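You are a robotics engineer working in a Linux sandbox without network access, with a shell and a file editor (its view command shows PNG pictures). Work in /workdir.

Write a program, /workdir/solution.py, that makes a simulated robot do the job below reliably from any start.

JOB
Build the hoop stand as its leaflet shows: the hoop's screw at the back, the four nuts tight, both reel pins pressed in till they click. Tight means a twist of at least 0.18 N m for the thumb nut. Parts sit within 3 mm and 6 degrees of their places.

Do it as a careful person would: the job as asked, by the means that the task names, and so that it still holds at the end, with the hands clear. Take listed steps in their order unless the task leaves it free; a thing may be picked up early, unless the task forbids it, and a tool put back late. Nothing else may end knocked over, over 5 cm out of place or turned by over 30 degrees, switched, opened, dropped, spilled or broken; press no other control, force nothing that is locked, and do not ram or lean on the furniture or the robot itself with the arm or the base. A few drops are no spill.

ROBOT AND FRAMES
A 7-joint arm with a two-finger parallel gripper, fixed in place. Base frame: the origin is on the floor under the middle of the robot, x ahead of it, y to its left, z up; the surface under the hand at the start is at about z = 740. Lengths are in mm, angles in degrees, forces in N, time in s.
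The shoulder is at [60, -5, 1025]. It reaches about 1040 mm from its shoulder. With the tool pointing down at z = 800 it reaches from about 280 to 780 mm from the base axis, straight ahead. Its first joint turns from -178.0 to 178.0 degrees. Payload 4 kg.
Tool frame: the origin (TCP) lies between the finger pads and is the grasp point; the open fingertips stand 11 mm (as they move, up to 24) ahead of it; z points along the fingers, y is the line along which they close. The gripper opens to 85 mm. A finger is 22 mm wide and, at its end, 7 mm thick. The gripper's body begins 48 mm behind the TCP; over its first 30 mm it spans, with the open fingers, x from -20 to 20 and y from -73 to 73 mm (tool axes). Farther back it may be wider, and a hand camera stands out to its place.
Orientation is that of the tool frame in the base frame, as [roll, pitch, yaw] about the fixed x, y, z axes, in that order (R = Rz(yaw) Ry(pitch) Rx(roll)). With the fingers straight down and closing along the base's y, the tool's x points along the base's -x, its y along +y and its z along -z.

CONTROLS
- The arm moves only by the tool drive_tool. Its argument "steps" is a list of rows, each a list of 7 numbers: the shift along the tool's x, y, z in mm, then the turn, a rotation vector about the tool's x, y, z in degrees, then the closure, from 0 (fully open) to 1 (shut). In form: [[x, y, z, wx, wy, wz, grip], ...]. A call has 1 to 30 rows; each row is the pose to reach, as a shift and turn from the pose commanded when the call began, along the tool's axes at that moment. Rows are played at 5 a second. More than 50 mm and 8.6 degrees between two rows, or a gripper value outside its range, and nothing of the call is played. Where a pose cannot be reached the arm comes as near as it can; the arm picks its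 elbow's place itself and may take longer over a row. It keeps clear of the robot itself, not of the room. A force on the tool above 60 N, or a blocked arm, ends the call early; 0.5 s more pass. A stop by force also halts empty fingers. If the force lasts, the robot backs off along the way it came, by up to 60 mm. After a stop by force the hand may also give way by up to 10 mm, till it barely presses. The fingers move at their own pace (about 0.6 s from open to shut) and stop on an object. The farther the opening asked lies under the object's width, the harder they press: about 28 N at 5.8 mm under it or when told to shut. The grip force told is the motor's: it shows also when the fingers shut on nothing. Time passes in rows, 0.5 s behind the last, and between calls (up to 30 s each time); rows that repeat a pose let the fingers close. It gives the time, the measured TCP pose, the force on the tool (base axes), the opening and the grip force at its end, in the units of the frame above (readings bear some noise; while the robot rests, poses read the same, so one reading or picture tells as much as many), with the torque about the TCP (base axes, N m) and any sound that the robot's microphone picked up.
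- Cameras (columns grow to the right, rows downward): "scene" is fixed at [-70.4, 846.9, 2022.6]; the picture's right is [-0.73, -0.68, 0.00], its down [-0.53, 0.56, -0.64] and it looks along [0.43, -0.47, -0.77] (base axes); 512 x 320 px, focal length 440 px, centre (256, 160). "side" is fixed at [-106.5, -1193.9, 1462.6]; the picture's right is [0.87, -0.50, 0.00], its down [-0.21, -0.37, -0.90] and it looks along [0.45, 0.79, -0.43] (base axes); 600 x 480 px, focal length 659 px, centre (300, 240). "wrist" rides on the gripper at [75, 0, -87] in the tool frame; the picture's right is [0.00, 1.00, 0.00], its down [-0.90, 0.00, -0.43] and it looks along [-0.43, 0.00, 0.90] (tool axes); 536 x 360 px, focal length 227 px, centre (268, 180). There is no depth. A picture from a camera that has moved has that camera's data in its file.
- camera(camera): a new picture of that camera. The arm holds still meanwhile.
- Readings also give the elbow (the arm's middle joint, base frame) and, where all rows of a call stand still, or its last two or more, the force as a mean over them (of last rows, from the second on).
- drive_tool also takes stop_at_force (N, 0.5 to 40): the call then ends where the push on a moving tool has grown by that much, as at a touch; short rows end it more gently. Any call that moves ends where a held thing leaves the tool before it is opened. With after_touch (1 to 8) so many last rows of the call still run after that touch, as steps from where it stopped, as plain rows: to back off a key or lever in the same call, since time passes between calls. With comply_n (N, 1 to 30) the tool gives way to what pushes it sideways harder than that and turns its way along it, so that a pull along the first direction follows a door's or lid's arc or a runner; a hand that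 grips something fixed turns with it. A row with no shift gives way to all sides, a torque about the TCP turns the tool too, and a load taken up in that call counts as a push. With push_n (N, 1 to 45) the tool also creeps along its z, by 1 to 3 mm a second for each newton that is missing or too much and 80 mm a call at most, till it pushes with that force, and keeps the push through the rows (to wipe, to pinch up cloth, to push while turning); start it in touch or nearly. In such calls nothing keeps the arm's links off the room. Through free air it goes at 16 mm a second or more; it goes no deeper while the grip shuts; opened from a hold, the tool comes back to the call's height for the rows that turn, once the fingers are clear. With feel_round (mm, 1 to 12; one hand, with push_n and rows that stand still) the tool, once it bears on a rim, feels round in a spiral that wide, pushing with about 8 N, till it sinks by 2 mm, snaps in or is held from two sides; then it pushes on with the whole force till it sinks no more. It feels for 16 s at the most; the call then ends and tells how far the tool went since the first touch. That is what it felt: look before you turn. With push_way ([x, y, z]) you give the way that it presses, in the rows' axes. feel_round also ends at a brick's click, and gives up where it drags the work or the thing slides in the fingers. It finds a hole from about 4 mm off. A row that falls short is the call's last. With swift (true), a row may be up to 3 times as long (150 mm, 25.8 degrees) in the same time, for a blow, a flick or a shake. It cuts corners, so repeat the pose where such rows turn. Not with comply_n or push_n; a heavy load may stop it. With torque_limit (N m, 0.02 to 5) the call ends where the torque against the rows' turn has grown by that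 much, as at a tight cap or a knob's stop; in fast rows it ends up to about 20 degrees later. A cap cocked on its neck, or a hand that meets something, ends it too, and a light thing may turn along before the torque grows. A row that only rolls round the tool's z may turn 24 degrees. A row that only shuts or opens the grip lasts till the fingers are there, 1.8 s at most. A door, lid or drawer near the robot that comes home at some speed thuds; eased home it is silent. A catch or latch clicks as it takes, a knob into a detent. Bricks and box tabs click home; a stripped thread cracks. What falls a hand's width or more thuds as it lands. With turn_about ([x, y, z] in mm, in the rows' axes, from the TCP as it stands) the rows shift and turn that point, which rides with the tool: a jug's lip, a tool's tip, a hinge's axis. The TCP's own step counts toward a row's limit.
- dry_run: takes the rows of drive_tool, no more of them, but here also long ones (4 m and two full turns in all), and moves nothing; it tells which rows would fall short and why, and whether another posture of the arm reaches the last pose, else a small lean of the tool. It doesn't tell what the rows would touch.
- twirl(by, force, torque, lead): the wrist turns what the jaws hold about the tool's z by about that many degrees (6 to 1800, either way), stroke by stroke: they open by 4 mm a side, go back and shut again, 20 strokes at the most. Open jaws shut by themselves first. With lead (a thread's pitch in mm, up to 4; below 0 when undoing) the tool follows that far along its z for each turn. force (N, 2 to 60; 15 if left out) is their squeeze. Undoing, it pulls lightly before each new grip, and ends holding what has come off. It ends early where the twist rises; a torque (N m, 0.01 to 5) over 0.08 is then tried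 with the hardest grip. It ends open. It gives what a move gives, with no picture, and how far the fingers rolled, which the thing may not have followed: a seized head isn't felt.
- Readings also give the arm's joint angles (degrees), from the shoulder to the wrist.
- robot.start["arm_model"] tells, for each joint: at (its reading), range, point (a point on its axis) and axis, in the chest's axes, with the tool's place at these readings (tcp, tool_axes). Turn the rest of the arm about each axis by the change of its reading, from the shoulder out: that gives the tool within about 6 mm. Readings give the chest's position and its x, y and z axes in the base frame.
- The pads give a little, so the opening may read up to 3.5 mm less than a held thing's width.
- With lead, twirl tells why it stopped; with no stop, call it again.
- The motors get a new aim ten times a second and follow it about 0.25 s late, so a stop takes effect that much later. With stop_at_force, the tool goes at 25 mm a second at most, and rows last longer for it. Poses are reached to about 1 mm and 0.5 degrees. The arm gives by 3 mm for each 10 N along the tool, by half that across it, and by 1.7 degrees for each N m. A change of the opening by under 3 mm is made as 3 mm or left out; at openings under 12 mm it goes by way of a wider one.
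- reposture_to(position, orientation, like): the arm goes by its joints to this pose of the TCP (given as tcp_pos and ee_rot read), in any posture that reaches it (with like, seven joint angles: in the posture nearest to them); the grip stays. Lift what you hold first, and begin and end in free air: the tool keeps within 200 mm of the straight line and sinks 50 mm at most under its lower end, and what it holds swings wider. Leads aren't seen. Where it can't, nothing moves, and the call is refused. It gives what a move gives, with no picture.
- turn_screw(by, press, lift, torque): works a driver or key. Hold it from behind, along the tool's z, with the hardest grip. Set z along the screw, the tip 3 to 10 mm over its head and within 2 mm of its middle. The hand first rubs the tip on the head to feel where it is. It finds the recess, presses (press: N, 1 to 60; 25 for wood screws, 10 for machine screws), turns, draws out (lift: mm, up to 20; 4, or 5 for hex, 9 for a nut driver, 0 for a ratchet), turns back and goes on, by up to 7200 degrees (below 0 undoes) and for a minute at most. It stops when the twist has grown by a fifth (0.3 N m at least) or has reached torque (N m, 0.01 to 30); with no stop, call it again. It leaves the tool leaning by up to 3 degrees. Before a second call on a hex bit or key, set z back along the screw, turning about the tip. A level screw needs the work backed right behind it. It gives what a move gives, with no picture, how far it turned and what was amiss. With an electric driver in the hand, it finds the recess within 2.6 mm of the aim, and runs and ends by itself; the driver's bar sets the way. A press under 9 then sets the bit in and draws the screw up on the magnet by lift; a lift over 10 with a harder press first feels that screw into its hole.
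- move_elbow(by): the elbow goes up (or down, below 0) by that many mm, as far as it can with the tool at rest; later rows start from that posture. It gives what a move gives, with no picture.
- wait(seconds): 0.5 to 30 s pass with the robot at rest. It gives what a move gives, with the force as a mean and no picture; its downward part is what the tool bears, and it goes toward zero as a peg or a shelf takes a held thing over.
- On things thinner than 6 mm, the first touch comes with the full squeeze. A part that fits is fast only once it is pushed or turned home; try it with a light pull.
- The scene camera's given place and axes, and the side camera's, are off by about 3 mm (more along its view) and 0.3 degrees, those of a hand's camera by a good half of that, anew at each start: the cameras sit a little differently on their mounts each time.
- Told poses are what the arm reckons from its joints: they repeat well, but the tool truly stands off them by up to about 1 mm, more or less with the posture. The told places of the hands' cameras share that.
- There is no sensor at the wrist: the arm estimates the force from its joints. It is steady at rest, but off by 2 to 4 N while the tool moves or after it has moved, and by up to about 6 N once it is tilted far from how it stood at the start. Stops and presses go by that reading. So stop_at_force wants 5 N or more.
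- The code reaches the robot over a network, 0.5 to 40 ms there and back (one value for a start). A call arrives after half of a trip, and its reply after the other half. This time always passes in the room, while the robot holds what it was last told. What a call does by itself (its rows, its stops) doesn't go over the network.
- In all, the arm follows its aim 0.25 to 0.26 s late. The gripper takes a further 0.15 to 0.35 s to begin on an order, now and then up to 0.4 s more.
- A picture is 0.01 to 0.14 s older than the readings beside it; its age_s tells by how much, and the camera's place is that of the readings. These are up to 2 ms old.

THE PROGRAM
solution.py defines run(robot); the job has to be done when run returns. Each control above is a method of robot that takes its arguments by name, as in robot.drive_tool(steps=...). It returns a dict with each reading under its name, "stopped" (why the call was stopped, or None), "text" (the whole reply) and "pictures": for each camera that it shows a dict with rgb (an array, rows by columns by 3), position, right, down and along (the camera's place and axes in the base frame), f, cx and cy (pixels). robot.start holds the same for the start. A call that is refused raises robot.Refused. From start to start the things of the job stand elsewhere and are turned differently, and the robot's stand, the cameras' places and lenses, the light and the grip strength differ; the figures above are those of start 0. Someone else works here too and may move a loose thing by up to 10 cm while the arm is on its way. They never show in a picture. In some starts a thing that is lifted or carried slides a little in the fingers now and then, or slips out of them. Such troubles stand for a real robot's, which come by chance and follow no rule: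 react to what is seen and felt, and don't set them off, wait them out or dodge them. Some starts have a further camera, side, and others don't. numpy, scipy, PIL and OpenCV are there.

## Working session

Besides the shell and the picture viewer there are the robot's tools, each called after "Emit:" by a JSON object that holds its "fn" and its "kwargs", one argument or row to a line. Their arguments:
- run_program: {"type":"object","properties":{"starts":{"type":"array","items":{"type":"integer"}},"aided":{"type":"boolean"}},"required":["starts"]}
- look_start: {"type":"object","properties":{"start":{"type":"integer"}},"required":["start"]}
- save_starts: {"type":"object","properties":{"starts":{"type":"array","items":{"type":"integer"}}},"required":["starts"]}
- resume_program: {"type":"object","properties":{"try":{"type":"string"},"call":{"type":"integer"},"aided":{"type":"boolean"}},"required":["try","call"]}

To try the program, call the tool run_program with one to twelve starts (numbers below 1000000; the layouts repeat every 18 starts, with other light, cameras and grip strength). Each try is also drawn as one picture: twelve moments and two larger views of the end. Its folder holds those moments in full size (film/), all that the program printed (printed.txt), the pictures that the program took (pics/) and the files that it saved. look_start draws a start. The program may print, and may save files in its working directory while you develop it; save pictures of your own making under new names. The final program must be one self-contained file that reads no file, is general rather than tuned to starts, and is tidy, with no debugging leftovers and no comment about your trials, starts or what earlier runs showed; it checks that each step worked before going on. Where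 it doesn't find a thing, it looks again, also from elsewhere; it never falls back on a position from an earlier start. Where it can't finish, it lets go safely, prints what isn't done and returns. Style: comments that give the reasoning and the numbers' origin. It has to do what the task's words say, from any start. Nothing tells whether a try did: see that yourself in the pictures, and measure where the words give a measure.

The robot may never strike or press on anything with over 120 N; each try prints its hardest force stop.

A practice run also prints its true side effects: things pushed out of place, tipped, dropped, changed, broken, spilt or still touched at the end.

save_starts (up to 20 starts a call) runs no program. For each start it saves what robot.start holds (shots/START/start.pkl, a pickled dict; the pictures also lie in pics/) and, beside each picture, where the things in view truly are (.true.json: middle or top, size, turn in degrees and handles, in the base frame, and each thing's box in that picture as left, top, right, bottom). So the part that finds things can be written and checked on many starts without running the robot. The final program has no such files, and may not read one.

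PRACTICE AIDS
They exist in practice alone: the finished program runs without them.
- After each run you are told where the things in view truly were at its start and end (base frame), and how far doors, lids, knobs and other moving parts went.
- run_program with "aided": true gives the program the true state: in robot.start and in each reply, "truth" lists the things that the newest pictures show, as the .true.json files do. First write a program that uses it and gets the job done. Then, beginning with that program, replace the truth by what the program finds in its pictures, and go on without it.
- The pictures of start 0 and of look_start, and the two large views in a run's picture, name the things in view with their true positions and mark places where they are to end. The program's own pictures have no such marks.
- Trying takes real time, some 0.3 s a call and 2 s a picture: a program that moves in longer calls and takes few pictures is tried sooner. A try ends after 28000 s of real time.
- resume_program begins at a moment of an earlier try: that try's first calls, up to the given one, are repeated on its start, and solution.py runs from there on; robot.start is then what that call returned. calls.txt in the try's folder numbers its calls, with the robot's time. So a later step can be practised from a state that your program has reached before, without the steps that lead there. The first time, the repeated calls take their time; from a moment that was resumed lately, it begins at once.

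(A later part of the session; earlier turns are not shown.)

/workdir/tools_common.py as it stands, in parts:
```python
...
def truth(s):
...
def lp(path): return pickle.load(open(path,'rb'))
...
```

View /workdir/v/a.png

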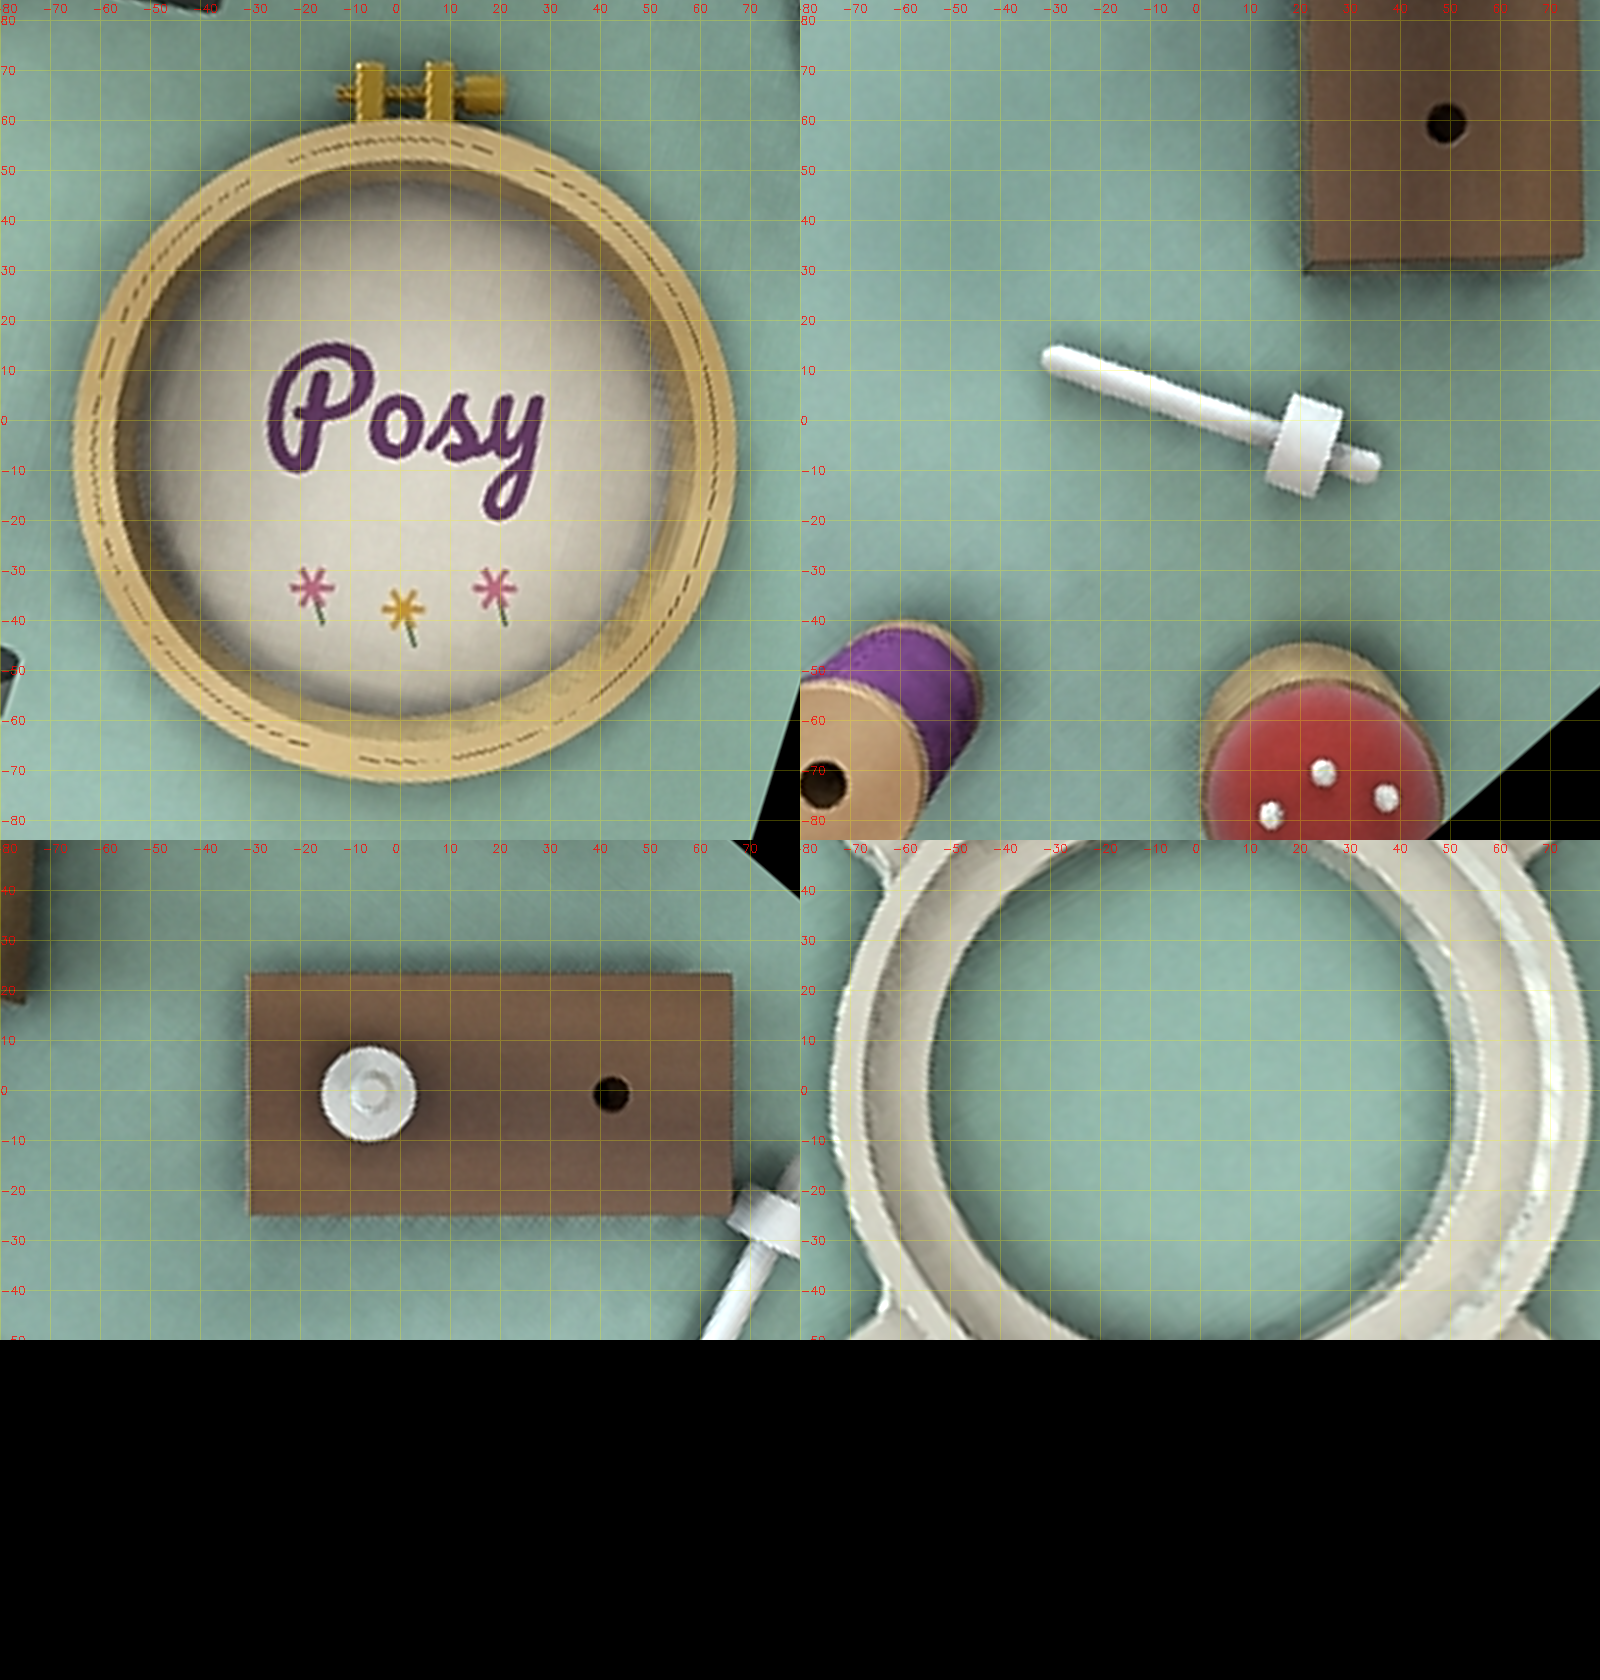

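```bash
cd /workdir; ls; ls runs; cat mk.sh; wc -l src/*.py; cat src/a_geom.py
```

```text
col.py
col2.py
dev.py
e1.py
e2.py
e3.py
e4.py
explore_lib.py
fm.npy
mk.sh
mont.py
pics
runs
shots
solution.py
src
start0
t1.py
t2.py
t3.py
tools_common.py
v
002_start0
003_start0
004_start18
004_start19
004_start20
007_start4
#!/bin/bash
cat src/*.py "$@" > solution.py
   70 src/a_geom.py
  222 src/b_view.py
   55 src/d_arm.py
  347 total
import cv2
import numpy as np
from scipy.spatial.transform import Rotation

TABLE = 740.0
UP = np.array([0.0, 0.0, 1.0])


def rot(vector):
    """Rotation matrix of a rotation vector in degrees."""
    return cv2.Rodrigues(np.radians(np.asarray(vector, float)))[0]


def rotvec(matrix):
    return Rotation.from_matrix(matrix).as_rotvec(degrees=True)


def wrap(angle, period=360.0):
    return (angle + period / 2) % period - period / 2


def heading(angle):
    return np.array([np.cos(np.radians(angle)), np.sin(np.radians(angle)), 0.0])


def bearing(vector):
    return float(np.degrees(np.arctan2(vector[1], vector[0])))


def apart(a, b):
    """Distance between two places as seen from above."""
    return float(np.hypot(a[0] - b[0], a[1] - b[1]))


class Pose:
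    """A rigid frame: origin p, and axes in the columns of R."""

    def __init__(self, p, R=None):
        self.p = np.array(p, float)
        self.R = np.eye(3) if R is None else np.array(R, float)

    @staticmethod
    def flat(x, y, yaw=0.0, z=TABLE):
        return Pose([x, y, z], rot([0, 0, yaw]))

    def __call__(self, points):
        return np.asarray(points, float) @ self.R.T + self.p

    def __matmul__(self, other):
        return Pose(self(other.p), self.R @ other.R)

    def inverse(self):
        return Pose(-self.R.T @ self.p, self.R.T)

    def shifted(self, by):
        return Pose(self.p + by, self.R)

    def stepped(self, step):
        """This frame after a shift and a turn (six numbers) along its own axes."""
        return self @ Pose(step[:3], rot(step[3:]))

    @property
    def yaw(self):
        return bearing(self.R[:, 0])

    @property
    def lean(self):
        """Angle between the frame's z and the vertical."""
        return float(np.degrees(np.arccos(np.clip(self.R[2, 2], -1, 1))))
```

```bash
cd /workdir; cat src/b_view.py; cat src/d_arm.py
```

```text
# ---------------------------------------------------------------- pictures

# Colours as (log R/G, log B/G) less those of the green mat, which takes out the light's cast
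# and the exposure: middle and spread of each, measured on the parts.
COLOURS = {
    "mat": ((0.0, 0.0), (0.06, 0.06)),
    "cream": ((0.2, 0.02), (0.05, 0.07)),
    "wood": ((0.41, -0.25), (0.11, 0.11)),
    "teal": ((-0.5, 0.09), (0.2, 0.08)),
    "green": ((-0.24, -0.28), (0.12, 0.11)),
    "purple": ((0.66, 0.58), (0.25, 0.22)),
    "red": ((0.85, 0.01), (0.22, 0.09)),
    "brass": ((0.39, -0.85), (0.16, 0.2)),
}

# Outline of the open gripper's left half in the hand camera's picture, with 5 px to spare.
OPEN_HAND = [(268, 360), (0, 360), (0, 290), (62, 276), (100, 268), (152, 220), (170, 210),
             (194, 210), (196, 245), (168, 312), (182, 345), (205, 324), (268, 324)]

# The hand camera in the tool frame; its axes are the picture's right, down and line of sight.
CAMERA = Pose([75, 0, -87], np.array([[0, 1, 0], [-0.9022, 0, -0.4314], [-0.4314, 0, 0.9022]]).T)


def chroma(rgb):
    """log R/G, log B/G and log brightness of each pixel; the 6 keeps black from blowing up."""
    level = np.log(rgb + 6)
    return np.dstack([level[..., 0] - level[..., 1], level[..., 2] - level[..., 1], level.mean(2)])


class View:
    """A picture of the hand camera, with the camera's place and a map of each colour."""

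    def __init__(self, picture, mount=None, mat=None):
        axes = np.array([picture[key] for key in ("right", "down", "along")], float).T
        self.told = Pose(picture["position"], Rotation.from_matrix(axes).as_matrix())
        self.camera = self.told if mount is None else self.told.stepped(mount)
        self.f = picture["f"]
        self.centre = np.array([picture["cx"], picture["cy"]]) - 0.5
        self.rgb = picture["rgb"].astype(np.float32)
        self.clear = np.ones(self.rgb.shape[:2], np.float32)
        half = np.array(OPEN_HAND)
        cv2.fillPoly(self.clear, [half, half * [-1, 1] + [self.rgb.shape[1], 0]], 0)
        self.tone = chroma(cv2.GaussianBlur(self.rgb, (0, 0), 0.7))
        self.mat = self.mat_tone(mat)
        self.tone -= self.mat
        self.maps = {}

    def mat_tone(self, known):
        """The commonest pale green in the picture; the known tone if there is too little of it."""
        tones = self.tone[self.clear > 0]
        green = -tones[:, 0] - tones[:, 1]
        tones = tones[(tones[:, 0] < -0.02) & (tones[:, 1] < 0.02) & (green > 0.17) & (green < 0.45)]
        if len(tones) < 3000:
            return np.float32([-0.18, -0.11, 4.95]) if known is None else known
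        middle = np.median(tones, 0)
        return np.median(tones[np.abs(tones[:, :2] - middle[:2]).max(1) < 0.06], 0)

    def colour(self, name):
        """1 where this colour is the likeliest, 0 elsewhere. Names may be joined by '+'."""
        if not self.maps:
            misfit = np.array([(((self.tone[..., :2] - np.float32(middle)) / np.float32(spread)) ** 2).sum(2)
                               for middle, spread in COLOURS.values()])
            best = np.where(misfit.min(0) < 9, misfit.argmin(0), -1)
            self.maps = {key: (best == i).astype(np.float32) for i, key in enumerate(COLOURS)}
            self.maps["cream"] *= self.tone[..., 2] > -0.6
            self.maps["dark"] = (self.tone[..., 2] < -0.95).astype(np.float32)
        if name not in self.maps:
            self.maps[name] = np.max([self.maps[key] for key in name.split("+")], 0)
        return self.maps[name]

    def project(self, points, camera=None):
        camera = camera or self.camera
        local = (np.asarray(points, float) - camera.p) @ camera.R
        return self.centre + self.f * local[..., :2] / np.maximum(local[..., 2:], 1e-3)

    def on_plane(self, pixels, z):
        """Where these pixels' rays meet the level plane at height z."""
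        flat = (np.asarray(pixels, float) - self.centre) / self.f
        rays = np.concatenate([flat, np.ones(flat.shape[:-1] + (1,))], -1) @ self.camera.R.T
        return self.camera.p + rays * (z - self.camera.p[2]) / np.minimum(rays[..., 2:], -1e-3)

    @staticmethod
    def sample(image, pixels, method=cv2.INTER_LINEAR):
        """Values of an image at a two-dimensional array of pixels; 0 outside it."""
        pixels = np.clip(pixels, -9, 9999).astype(np.float32)
        return cv2.remap(image, pixels[..., 0], pixels[..., 1], method)

    def from_above(self, image, corner, size, step, z):
        """The image laid onto the level plane at z: rows along y, columns along x, from corner."""
        lens = np.array([[self.f, 0, self.centre[0]], [0, self.f, self.centre[1]], [0, 0, 1]])
        plane = np.column_stack([[step, 0, 0], [0, step, 0], np.r_[corner, z] - self.camera.p])
        return cv2.warpPerspective(image, lens @ self.camera.R.T @ plane, size,
                                   flags=cv2.INTER_LINEAR | cv2.WARP_INVERSE_MAP)


# ---------------------------------------------------------------- fitting outlines

class Edge:
    """Points along an upright wall's top edge in a part's frame, and the way out of the material.

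    A 'hole' is darker than the face round it. An 'outline' parts the part's colour from whatever
    is behind it; where the wall faces the camera that happens at the wall's foot, if it is given.
    """

    def __init__(self, points, outward, role, colour=None, foot=None):
        self.points, self.outward = np.array(points, float), np.array(outward, float)
        self.role, self.colour, self.foot = role, colour, foot

    @staticmethod
    def circle(x, y, z, radius, role, colour=None, foot=None, arc=(0, 360)):
        """A round edge; with a radius below zero the material is outside it."""
        count = int(np.clip(abs(radius) * (arc[1] - arc[0]) / 110, 20 * (arc[1] - arc[0]) / 360, 120))
        ways = np.array([heading(a) for a in np.linspace(*arc, count, endpoint=False)])
        return Edge([x, y, z] + abs(radius) * ways, np.sign(radius) * ways, role, colour, foot)

    @staticmethod
    def box(length, width, z, colour):
        points, outward = [], []
        for angle, reach, half in ((0, length, width), (90, width, length),
                                   (180, length, width), (270, width, length)):
            for along in np.arange(4 - half / 2, half / 2 - 3, 4.0):
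                points.append(heading(angle) * reach / 2 + heading(angle + 90) * along + z * UP)
                outward.append(heading(angle))
        return Edge(points, outward, "outline", colour, 0.0)

    def measure(self, view, pose, camera, window):
        """Looks for this edge within `window` px of where it should be.

        Returns the edge's points that are in sight, their normals in the picture, the pixels at
        which the edge was found, and whether it was.
        """
        points, outward = self.points.copy(), self.outward
        if self.role == "outline":
            facing = ((pose.inverse()(camera.p) - points) * outward).sum(1) > 0
            if self.foot is None:
                points, outward = points[~facing], outward[~facing]
            else:
                points[facing, 2] = self.foot
        if not len(points):
            return points, np.zeros((0, 2)), np.zeros((0, 2)), np.zeros(0, bool)
        pixels = view.project(pose(points), camera)
        tangent = view.project(pose(points + 0.1 * np.cross(UP, outward)), camera) - pixels
        normal = tangent[:, ::-1] * [1, -1] / (np.linalg.norm(tangent, axis=1)[:, None] + 1e-9)
        normal *= np.sign(((view.project(pose(points + 0.1 * outward), camera) - pixels) * normal).sum(1))[:, None]

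        # Profiles across the edge in quarter pixels; `gap` samples (1.75 px) is clear of the blur.
        gap = 7
        offsets = np.arange(-int(4 * window) - gap, int(4 * window) + gap + 1) / 4
        grid = pixels[:, None] + offsets[None, :, None] * normal[:, None]
        seen = view.sample(view.clear, grid).min(1) > 0.99
        profile = cv2.GaussianBlur(view.sample(view.rgb, grid, cv2.INTER_CUBIC), (0, 1), 2.0, sigmaY=1e-3)
        slope = np.gradient(profile, axis=1)[:, gap:-gap] * 4
        if self.role == "hole":
            strength = np.maximum(-slope.sum(2) / np.sqrt(3), 0)
            gate = 1.0
        else:
            change = profile[:, 2 * gap:] - profile[:, :-2 * gap]
            strength = np.maximum((slope * change).sum(2) / (np.linalg.norm(change, axis=2) + 1e-6), 0)
            own = view.sample(view.colour(self.colour), grid)
            gate = own[:, :-2 * gap] * (1 - own[:, 2 * gap:]) if self.role == "outline" else own[:, :-2 * gap]
        offsets = offsets[gap:-gap]
        peak = np.zeros(strength.shape, bool)
        peak[:, 1:-1] = (strength[:, 1:-1] >= strength[:, :-2]) & (strength[:, 1:-1] > strength[:, 2:])
        merit = strength * gate * peak * np.exp(-0.5 * (offsets / window) ** 2)
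        best = np.clip(merit.argmax(1), 1, len(offsets) - 2)
        rows = np.arange(len(points))
        left, middle, right = (strength[rows, best + k] for k in (-1, 0, 1))
        offset = offsets[best] + np.clip((right - left) / (4 * middle - 2 * left - 2 * right + 1e-6), -1, 1) / 4
        found = merit[rows, best] > 2.0
        return points[seen], normal[seen], (pixels + offset[:, None] * normal)[seen], found[seen]


class Fit:
    """A part's pose, the share of its outline in sight that agrees, and that outline's size."""

    def __init__(self, pose, share, count, mount=None, spread=None):
        self.pose, self.share, self.count, self.mount, self.spread = pose, share, count, mount, spread


def fit_edges(views, edges, pose, leeway, windows=(4, 2.5, 1.5, 1.5), frame=None, mount=None):
    """Moves a part until its edges lie on those in the pictures.

    leeway: how far (mm, degrees) the pose may be off along and about the axes of `frame`, which
    is the part's own if none is given. With `mount`, the camera's seat on the hand is fitted too.
    """
    frame = frame or pose
    inside = frame.inverse() @ pose
    leeway = np.r_[leeway, np.zeros(6) if mount is None else [1.8, 1.8, 3.0, 0.2, 0.2, 0.2]]
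    free = np.flatnonzero(leeway)
    state = np.r_[np.zeros(6), np.zeros(6) if mount is None else mount]

    def placed(state):
        return (frame.stepped(state[:6]) @ inside,
                [view.camera if mount is None else view.told.stepped(state[6:]) for view in views])

    for window in windows:
        now, cameras = placed(state)
        marks = [[np.concatenate(column) for column in zip(*(edge.measure(view, now, camera, window)
                                                             for edge in edges))]
                 for view, camera in zip(views, cameras)]
        found = np.concatenate([mark[3] for mark in marks])
        if found.sum() < 8:
            return Fit(pose, 0.0, 0, mount)

        def misses(state):
            now, cameras = placed(state)
            return np.concatenate([((view.project(now(points), camera) - pixels) * normal).sum(1)
                                   for view, camera, (points, normal, pixels, _) in zip(views, cameras, marks)])

        for softness in (window / 2, window / 3, window / 4):
            miss = misses(state)
            slopes = np.array([(misses(state + 0.01 * np.eye(12)[i]) - miss) / 0.01 for i in free]).T
            # Neighbouring points share their errors, so each counts as if it were 0.7 px off.
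            weight = found / (1 + (miss / softness) ** 2) ** 2 / 0.7 ** 2
            normal = slopes.T @ (weight[:, None] * slopes) + np.diag(leeway[free] ** -2.0)
            state[free] -= np.linalg.solve(normal, slopes.T @ (weight * miss) + state[free] / leeway[free] ** 2)
    good = found & (np.abs(misses(state)) < 0.8)
    spread = np.zeros(12)
    spread[free] = np.sqrt(np.diag(np.linalg.inv(normal)))
    return Fit(placed(state)[0], float(good.mean()), int(good.sum()), state[6:], spread)


# ---------------------------------------------------------------- the arm

def tool(place, yaw, tilt=0.0):
    """The tool pointing down with its camera side toward yaw, the fingers leaning that way by tilt."""
    side = heading(yaw)
    return Pose(place, np.column_stack([side, np.cross(-UP, side), -UP]) @ rot([0, tilt, 0]))


class Chain:
    """The arm's joints, for telling what it can reach with its elbow straight up."""

    def __init__(self, start):
        model, chest = start["arm_model"], np.array(start["chest position"])
        self.at, self.range = np.array(model["at"]), np.array(model["range"])
        self.points = np.array(model["point"]) + chest
        self.axes = np.array([axis / np.linalg.norm(axis) for axis in model["axis"]])
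        self.tool = Pose(model["tcp"] + chest, Rotation.from_matrix(np.array(model["tool_axes"]).T).as_matrix())
        self.foot = self.points[0] * [1, 1, 0]

    def azimuth(self, place):
        return bearing(np.asarray(place[:2]) - self.foot[:2])

    def radius(self, place):
        return apart(place, self.foot)

    def forward(self, angles):
        link, points, axes = Pose(np.zeros(3)), [], []
        for point, axis, turn in zip(self.points, self.axes, angles - self.at):
            points.append(link(point))
            axes.append(link.R @ axis)
            R = rot(axis * turn)
            link = link @ Pose(point - R @ point, R)
        return link @ self.tool, np.array(points), np.array(axes)

    def solve(self, pose, near=None):
        """Joint angles for this pose with the third joint near 0, or None."""
        if near is None:
            azimuth = self.azimuth(pose.p - 310 * pose.R[:, 2])
            near = [azimuth, 40, 0, 80, 0, 60, wrap(bearing(pose.R[:, 1]) + 90 - azimuth)]
        angles = np.array(near, float)
        low, high = self.range[:, 0] + 1.5, self.range[:, 1] - 1.5
        low[3] = 14
        for _ in range(40):
            now, points, axes = self.forward(angles)
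            error = np.r_[(pose.p - now.p) / 300, cv2.Rodrigues(pose.R @ now.R.T)[0].ravel()]
            slopes = np.vstack([np.cross(axes, now.p - points).T / 300, axes.T, 0.03 * np.eye(7)[2]])
            wanted = np.r_[error, -0.03 * np.radians(angles[2])]
            step = np.degrees(np.linalg.solve(slopes.T @ slopes + 1e-4 * np.eye(7), slopes.T @ wanted))
            moved = np.clip(angles + step * min(1, 20 / (np.abs(step).max() + 1e-9)), low, high) - angles
            angles += moved
            if np.abs(moved).max() < 0.05:
                break
        return angles if np.linalg.norm(error) < 0.004 else None
```

```bash
cd /workdir; cat e4.py; cat dev.py; cat tools_common.py; cat mont.py
```

```text
import pickle
class A:
    def __init__(s,robot):
        s.r=robot; s.take(robot.start); s.g=0.; s.k=Chain(robot.start); s.f=open('log.txt','w')
    def take(s,o):
        s.o=o; s.pose=Pose(o['tcp_pos'],Rotation.from_euler('xyz',o['ee_rot'],degrees=True).as_matrix()); s.q=np.array(o['joint angles']); return o
    def show(s,tag=''):
        o=s.o
        print(tag,'t',o['time'],'p',o['tcp_pos'],'r',o['ee_rot'],'F',o['wrist_force'],'w',o['grip_width'],o['grip_force'],'j',o['joint angles'],o['stopped'] or '',[l for l in o['text'].split('\n') if l.split(':')[0] not in ('time','tcp_pos','ee_rot','wrist_force','moment','grip_width','grip_force','joint angles','elbow','chest position','chest axes',"joints allow a turn about the tool's z of")],file=s.f,flush=True)
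    def drive(s,poses,**kw):
        for i in range(0,len(poses),30):
            rows=[]
            for P in poses[i:i+30]:
                d=s.pose.inverse()@P; rows.append([*map(float,d.p),*map(float,rotvec(d.R)),float(s.g)])
            s.take(s.r.drive_tool(steps=rows,**kw))
    def go(s,T,hold=0,step=45,**kw):
        d=s.pose.inverse()@T; w=rotvec(d.R); n=int(max(1,np.ceil(np.linalg.norm(d.p)/step),np.ceil(np.linalg.norm(w)/8)))
        s.drive([s.pose.stepped(np.r_[d.p,w]*min(k/n,1)) for k in range(1,n+1+hold)],**kw)
    def arc(s,T):
        q0=s.k.solve(s.pose,s.q); q1=s.k.solve(T)
        P=[s.k.forward(q0+(q1-q0)*t)[0] for t in np.linspace(0,1,21)]
        n=int(np.ceil(max(max(np.linalg.norm(a.p-b.p)/44,np.linalg.norm(rotvec(a.R.T@b.R))/7.5) for a,b in zip(P,P[1:]))*20))
        P=[s.k.forward(q0+(q1-q0)*t)[0] for t in np.linspace(0,1,n+1)[1:]]
        for i in range(0,len(P),20): s.drive(P[i:i+20])
    def post(s,T):
        s.take(s.r.reposture_to(position=T.p.tolist(),orientation=Rotation.from_matrix(T.R).as_euler('xyz',degrees=True).tolist(),like=s.k.solve(T).tolist()))
    def pic(s,name,cam='wrist'):
        s.take(s.r.wait(seconds=.5))
        o=s.r.camera(camera=cam); P=o['pictures'][cam]
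        pickle.dump(dict(P=P,tcp=s.pose.p,R=s.pose.R,w=s.o['grip_width']),open(name+'.pkl','wb')); cv2.imwrite(name+'.png',P['rgb'][...,::-1]); s.show(name)
        return P
def campose(c,yaw,tilt):
    T=tool([0,0,0],yaw,tilt); return T.shifted(np.array(c,float)-T(CAMERA.p))
def run(robot):
    a=A(robot); T={}
    for t in robot.start['truth']: T.setdefault(t['name'],[]).append(t)
    pickle.dump(robot.start['truth'],open('truth.pkl','wb'))
    b=np.array(T['hoop stand base'][0]['centre']); az=a.k.azimuth(b)
    a.post(campose([b[0],b[1],1080],az,10)); a.pic('c0')
    for i,(dy,h,tilt) in enumerate(((-120,1010,0),(0,1000,20),(120,1010,0),(0,1000,-10))):
        a.arc(campose([b[0],b[1],h],az+dy,tilt)); a.pic(f'c{i+1}')
    for name,c in (('seat',T['seat ring'][0]['centre']),('clamp',T['clamp ring'][0]['centre']),('hoop',T['embroidery hoop'][0]['centre']),('reel',T['green floss reel'][0]['centre']),('cush',T['pincushion'][0]['centre']),('pin',T['reel pin'][0]['centre']),('pin2',[360,-340,740]),('pillar',T['stand pillar'][1]['centre']),('nut',T['thumb nut'][1]['centre'])):
        c=np.array(c,float); az=a.k.azimuth(c)
        for j,(off,side,tilt,h) in enumerate(((0,0,15,930),(110,0,0,915),(20,90,8,925))):
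            P=campose([*(c+heading(az)*off+heading(az+90)*side)[:2],h],az,tilt)
            if a.k.solve(P) is None: continue
            if j==0: a.go(Pose([*a.pose.p[:2],930],a.pose.R)); a.arc(Pose([*P.p[:2],930],P.R))
            if name in('nut',) or (name=='seat' and j==2): P=P.shifted([0,0,60])
            a.go(P); a.pic(f'{name}{j}')
    a.go(Pose([*a.pose.p[:2],930],a.pose.R)); P=tool([420,-380,900],-45); a.arc(P); a.show('before')
    rng=np.random.default_rng(0)
    for k in range(4):
        G=P.shifted(rng.uniform(-15,15,3))
        for j in range(4):
            a.go(G,hold=j//2); print('  err',np.round(a.pose.p-G.p,2),np.round(rotvec(a.pose.R@G.R.T),2),file=a.f)
    a.go(tool([480,-400,830],-45,20))
    for g in (.2,.4,.55,.7,.8,.9,1):
        a.g=g; a.go(a.pose,hold=5); a.pic(f'g{int(g*100)}')
    a.go(tool([400,-500,1000],-120,0))
    for g in (1,.7,.4,0):
        a.g=g; a.go(a.pose,hold=5); a.pic(f'sg{int(g*100)}','side')
    a.go(tool([400,-500,1000],-30,0)); a.pic('sgx','side')
import glob,pickle,os,json,numpy as np,cv2
for f in sorted(glob.glob('/workdir/src/*.py')): exec(compile(open(f).read(),f,'exec'),globals())
from tools_common import load,truth,save,lp
np.set_printoptions(precision=2,suppress=True,linewidth=200)
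def pic(run,n):
    P=json.load(open(f'{run}/pics/{n:03d}_wrist.json')); P['rgb']=cv2.imread(f'{run}/pics/{n:03d}_wrist.png')[...,::-1].copy(); return P
PAL={'mat':(0,110,60),'cream':(255,255,220),'wood':(170,100,40),'teal':(0,200,220),'green':(0,255,0),'purple':(200,0,255),'red':(255,0,0),'brass':(255,220,0)}
def labels(v):
    im=np.zeros(v.rgb.shape,np.uint8)
    for k,c in PAL.items(): im[v.colour(k)>0]=c
    im[v.clear==0]//=2
    return im
def draw(v,edges,pose,sc=3,mount=None,im=None,window=1.5):
    cam=v.camera if mount is None else v.told.stepped(mount)
    if im is None: im=cv2.resize(v.rgb.astype(np.uint8),None,fx=sc,fy=sc,interpolation=cv2.INTER_CUBIC)
    for e in edges:
        pts,n,px,f=e.measure(v,pose,cam,window)
        if not len(pts): continue
        q=v.project(pose(pts),cam)
        for a,b,ok in zip(q,px,f):
            good=ok and np.linalg.norm(a-b)<.8
            cv2.circle(im,tuple(np.round(((a+.5)*sc-.5)*16).astype(int).tolist()),16,(0,255,0) if good else (255,0,0),-1,cv2.LINE_AA,4)
    return im
def tile(ims,c,path='/workdir/v/a.png'):
    H=max(i.shape[0] for i in ims);W=max(i.shape[1] for i in ims)
    ims=[cv2.copyMakeBorder(np.ascontiguousarray(i),0,H-i.shape[0],0,W-i.shape[1],0) for i in ims]
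    while len(ims)%c: ims.append(ims[0]*0)
    save(path,np.vstack([np.hstack(ims[i:i+c]) for i in range(0,len(ims),c)]))
import pickle, json, numpy as np, cv2, glob, os
def load(s):
    return pickle.load(open(f'/workdir/shots/{s}/start.pkl','rb'))
def truth(s):
    seen={}
    out=[]
    for f in sorted(glob.glob(f'/workdir/shots/{s}/pics/*.true.json')):
        for t in json.load(open(f))['things']:
            k=(t['name'],tuple(t['centre']))
            if k not in seen:
                seen[k]=1; out.append(t)
    return out
def save(path,rgb,scale=1):
    if scale!=1: rgb=cv2.resize(rgb,None,fx=scale,fy=scale,interpolation=cv2.INTER_CUBIC)
    cv2.imwrite(path,np.ascontiguousarray(rgb[...,::-1]) if rgb.ndim==3 else rgb)
def lp(path): return pickle.load(open(path,'rb'))
def camR(P): return np.array([P['right'],P['down'],P['along']],float)
def proj(P,X):
    c=(np.asarray(X,float)-P['position'])@camR(P).T
    return np.stack([P['cx']+P['f']*c[...,0]/c[...,2],P['cy']+P['f']*c[...,1]/c[...,2]],-1)
def back(P,uv,z):
    uv=np.asarray(uv,float)
    d=np.stack([(uv[...,0]-P['cx'])/P['f'],(uv[...,1]-P['cy'])/P['f'],np.ones(uv.shape[:-1])],-1)@camR(P)
    return P['position']+d*((z-P['position'][2])/d[...,2])[...,None]
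def ortho(P,c,yaw,half,z,res,off=-.5):
    n=int(2*half[0]/res),int(2*half[1]/res)
    u,v=np.meshgrid((np.arange(n[0])+.5)*res-half[0],half[1]-(np.arange(n[1])+.5)*res)
    ca,sa=np.cos(np.radians(yaw)),np.sin(np.radians(yaw))
    X=np.stack([c[0]+ca*u-sa*v,c[1]+sa*u+ca*v,0*u+z],-1)
    m=(proj(P,X)+off).astype(np.float32)
    return cv2.remap(P['rgb'],m[...,0],m[...,1],cv2.INTER_CUBIC)
def grid(im,half,res,step=10):
    im=im.copy(); ov=im.copy()
    for x in np.arange(-(half[0]//step)*step,half[0],step):
        u=int((x+half[0])/res); cv2.line(ov,(u,0),(u,im.shape[0]),(255,255,0),1); cv2.putText(im,str(int(x)),(u-8,12),0,.38,(255,0,0),1)
    for y in np.arange(-(half[1]//step)*step,half[1],step):
        v=int((half[1]-y)/res); cv2.line(ov,(0,v),(im.shape[1],v),(255,255,0),1); cv2.putText(im,str(int(y)),(0,v+4),0,.38,(255,0,0),1)
    return cv2.addWeighted(im,.75,ov,.25,0)
import cv2,numpy as np,sys
# mont.py dir cols scale names...
d,c,sc=sys.argv[1],int(sys.argv[2]),float(sys.argv[3])
ims=[]
for n in sys.argv[4:]:
    im=cv2.imread(f'{d}/{n}.png'); im=cv2.resize(im,None,fx=sc,fy=sc,interpolation=cv2.INTER_CUBIC); cv2.putText(im,n,(5,20),0,.6,(0,0,255),2); ims.append(im)
H=max(i.shape[0] for i in ims);W=max(i.shape[1] for i in ims)
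ims=[cv2.copyMakeBorder(i,0,H-i.shape[0],0,W-i.shape[1],0) for i in ims]
while len(ims)%c: ims.append(ims[0]*0)
cv2.imwrite('/workdir/v/a.png',np.vstack([np.hstack(ims[i:i+c]) for i in range(0,len(ims),c)]))
```

View /workdir/start0/pics/000_scene.png

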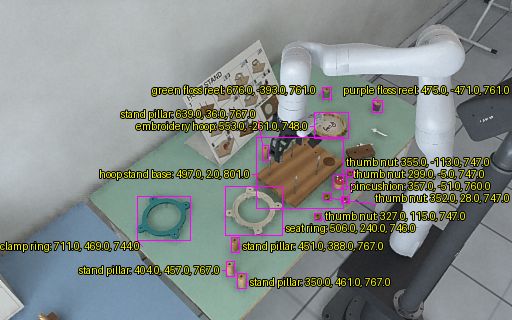

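```bash
cd /workdir; cat t3.py; python mont.py runs/007_start4 3 1 c0 c2 seat1 hoop0 reel0 cush0 pin0 pin20 pillar0 nut1 clamp0 g70; python -c "
from dev import *
for t in lp('runs/007_start4/truth.pkl'): print({k:v for k,v in t.items() if k!='box'})
"
```

```text
from dev import *
from scipy.optimize import least_squares
d='runs/007_start4/'; T=lp(d+'truth.pkl'); mount,_=lp(d+'mount.pkl')
def VV(*ns): return [View(lp(d+n+'.pkl')['P'],mount) for n in ns]
def circ(V,x,y,z,r,role,col=None,foot=None,fixz=False,arc=(0,360)):
    p=np.array([x,y,z,r],float)
    for w in (4,2.5,1.5,1.5):
        E=Edge.circle(0,0,0,p[3],role,col,None if foot is None else foot-p[2],arc)
        M=[E.measure(v,Pose(p[:3]),v.camera,w) for v in V]; p0=p.copy()
        def res(q):
            out=[]
            for v,(pt,n,px,f) in zip(V,M):
                X=pt*[q[3]/p0[3],q[3]/p0[3],1]+q[:3]; 
                if foot is not None: X[pt[:,2]!=0,2]=foot
                out.append((((v.project(X)-px)*n).sum(1))[f])
            return np.r_[np.concatenate(out),(q[2]-z)*(100 if fixz else .01)]
        s=least_squares(res,p,loss='cauchy',f_scale=.4); p=s.x
    return np.r_[p[:2],p[2]-740,p[3],(abs(s.fun)<.6).mean(),len(s.fun)]
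if __name__=='__main__':
  for nm,V,c,yaw in (('seat',VV('seat1','seat2','clamp0','c0'),[344,209],-85),('clamp',VV('clamp0','clamp1','clamp2'),[534,190],-88)):
    H=[]
    for k in range(4):
        p=np.r_[c,0]+heading(yaw+45+90*k)*84.85; h=circ(V,p[0],p[1],749,-3.5,'hole'); H.append(h[:2]); print(nm,'hole',h,'lug',circ(V,h[0],h[1],749,14,'outline','cream' if nm=='seat' else 'teal',740,arc=(yaw+45+90*k-70,yaw+45+90*k+70))[2:])
    print(np.linalg.norm(np.diff(H+H[:1],axis=0),axis=1),np.mean(H,0))
    c=np.mean(H,0)
    if nm=='seat':
        print('outer',circ(V,*c,753,72,'outline','cream',740),'\ninner',circ(V,*c,749,-52,'outline','cream',740),'\nrim in',circ(V,*c,753,-67,'crease','cream'),circ(V,*c,753,73,'crease','cream'))
    else: print('outer',circ(V,*c,749,69,'outline','teal',740),'\ninner',circ(V,*c,749,-54,'outline','teal',740))
  V=VV('hoop0','hoop1','hoop2'); print('hoop',circ(V,545,-304,756,66,'outline','wood',740),circ(V,545,-304,756,-57,'outline','wood',742),circ(V,545,-304,756,-57,'outline','wood'))
  V=VV('pillar0','pillar1','pillar2'); print('pillar',circ(V,417,438,795,-3.5,'hole'),circ(V,417,438,795,12,'outline','wood',740))
  V=VV('nut1','nut2'); print('nut',circ(V,366,-37,754,-3.2,'hole'),circ(V,366,-37,754,12.5,'outline','brass',740))
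  V=VV('reel0','reel2'); print('reel',circ(V,594,-516,782,-3.5,'hole'),circ(V,594,-516,782,16,'outline','wood',740))
  V=VV('cush0','cush1','cush2','pin21'); print('cush',circ(V,381,-413,762,22,'outline','wood+red',740),circ(V,381,-413,762,20,'outline','red'))
  V=VV('c0','c1','c2','c3','c4'); B=Pose.flat(508.82,-43.46,-88.9); print('recess',circ(V,*B([100,-56,22]),-23,'hole'),B([100,-56,22]),'hole',circ(V,*B([100,8,22]),-3.3,'hole'))
  from tools_common import grid
  def orth(v,c,yaw,half,z,res):
    u,w=np.meshgrid(np.arange(-half[0],half[0],res)+res/2,np.arange(half[1],-half[1],-res)-res/2)
    im=np.clip(v.sample(v.rgb,v.project(Pose.flat(*c,yaw,z)(np.stack([u,w,0*u],-1))),cv2.INTER_CUBIC)*1.2,0,255).astype(np.uint8)
    return grid(im,half,res)
  tile([orth(VV('hoop0')[0],[545,-304],-15,(80,84),756,.2),orth(VV('pin20')[0],[360,-345],0,(80,84),746,.2),orth(VV('pin0')[0],[403,-265],-86,(80,50),765,.2),orth(VV('seat2')[0],[344,209],-85,(80,50),749,.2)],2)
{'name': 'hoop stand base', 'centre': [508.0, -43.0, 801.0], 'size': [270.0, 190.0, 123.0], 'yaw': -89.0, 'tilt': 0, 'foot_top_z': [740.0, 863.0]}
{'name': 'seat ring', 'centre': [344.0, 209.0, 746.0], 'size': [149.0, 149.0, 13.0], 'yaw': -85.0, 'tilt': 0, 'foot_top_z': [740.0, 753.0]}
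{'name': 'embroidery hoop', 'centre': [545.0, -304.0, 748.0], 'size': [132.0, 144.0, 16.0], 'yaw': -15.0, 'tilt': 0, 'foot_top_z': [740.0, 756.0]}
{'name': 'clamp ring', 'centre': [534.0, 190.0, 744.0], 'size': [149.0, 149.0, 9.0], 'yaw': -88.0, 'tilt': 0, 'foot_top_z': [740.0, 749.0]}
{'name': 'stand pillar', 'centre': [694.0, 318.0, 767.0], 'size': [24.0, 24.0, 55.0], 'yaw': 48.0, 'tilt': 0, 'foot_top_z': [740.0, 795.0]}
{'name': 'stand pillar', 'centre': [417.0, 438.0, 767.0], 'size': [24.0, 24.0, 55.0], 'yaw': 111.0, 'tilt': 0, 'foot_top_z': [740.0, 795.0]}
{'name': 'stand pillar', 'centre': [694.0, 378.0, 767.0], 'size': [24.0, 24.0, 55.0], 'yaw': -83.0, 'tilt': 0, 'foot_top_z': [740.0, 795.0]}
{'name': 'stand pillar', 'centre': [442.0, 344.0, 767.0], 'size': [24.0, 24.0, 55.0], 'yaw': 13.0, 'tilt': 0, 'foot_top_z': [740.0, 795.0]}
{'name': 'purple floss reel', 'centre': [299.0, -402.0, 761.0], 'size': [32.0, 32.0, 42.0], 'yaw': -90.0, 'tilt': 0, 'foot_top_z': [740.0, 782.0]}
{'name': 'green floss reel', 'centre': [594.0, -516.0, 761.0], 'size': [32.0, 32.0, 42.0], 'yaw': -101.0, 'tilt': 0, 'foot_top_z': [740.0, 782.0]}
{'name': 'pincushion', 'centre': [381.0, -413.0, 760.0], 'size': [44.0, 44.0, 40.0], 'yaw': -141.0, 'tilt': 0, 'foot_top_z': [740.0, 780.0]}
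{'name': 'thumb nut', 'centre': [352.0, 85.0, 747.0], 'size': [25.0, 25.0, 14.0], 'yaw': -97.0, 'tilt': 0, 'foot_top_z': [740.0, 754.0]}
{'name': 'thumb nut', 'centre': [366.0, -37.0, 747.0], 'size': [25.0, 25.0, 14.0], 'yaw': -13.0, 'tilt': 0, 'foot_top_z': [740.0, 754.0]}
{'name': 'thumb nut', 'centre': [301.0, -99.0, 747.0], 'size': [25.0, 25.0, 14.0], 'yaw': 154.0, 'tilt': 0, 'foot_top_z': [740.0, 754.0]}
{'name': 'thumb nut', 'centre': [315.0, -173.0, 747.0], 'size': [25.0, 25.0, 14.0], 'yaw': -26.0, 'tilt': 0, 'foot_top_z': [740.0, 754.0]}
{'name': 'reel pin', 'centre': [401.0, -259.0, 785.0], 'size': [18.0, 18.0, 70.0], 'yaw': -86.0, 'tilt': 0, 'foot_top_z': [750.0, 820.0]}
```

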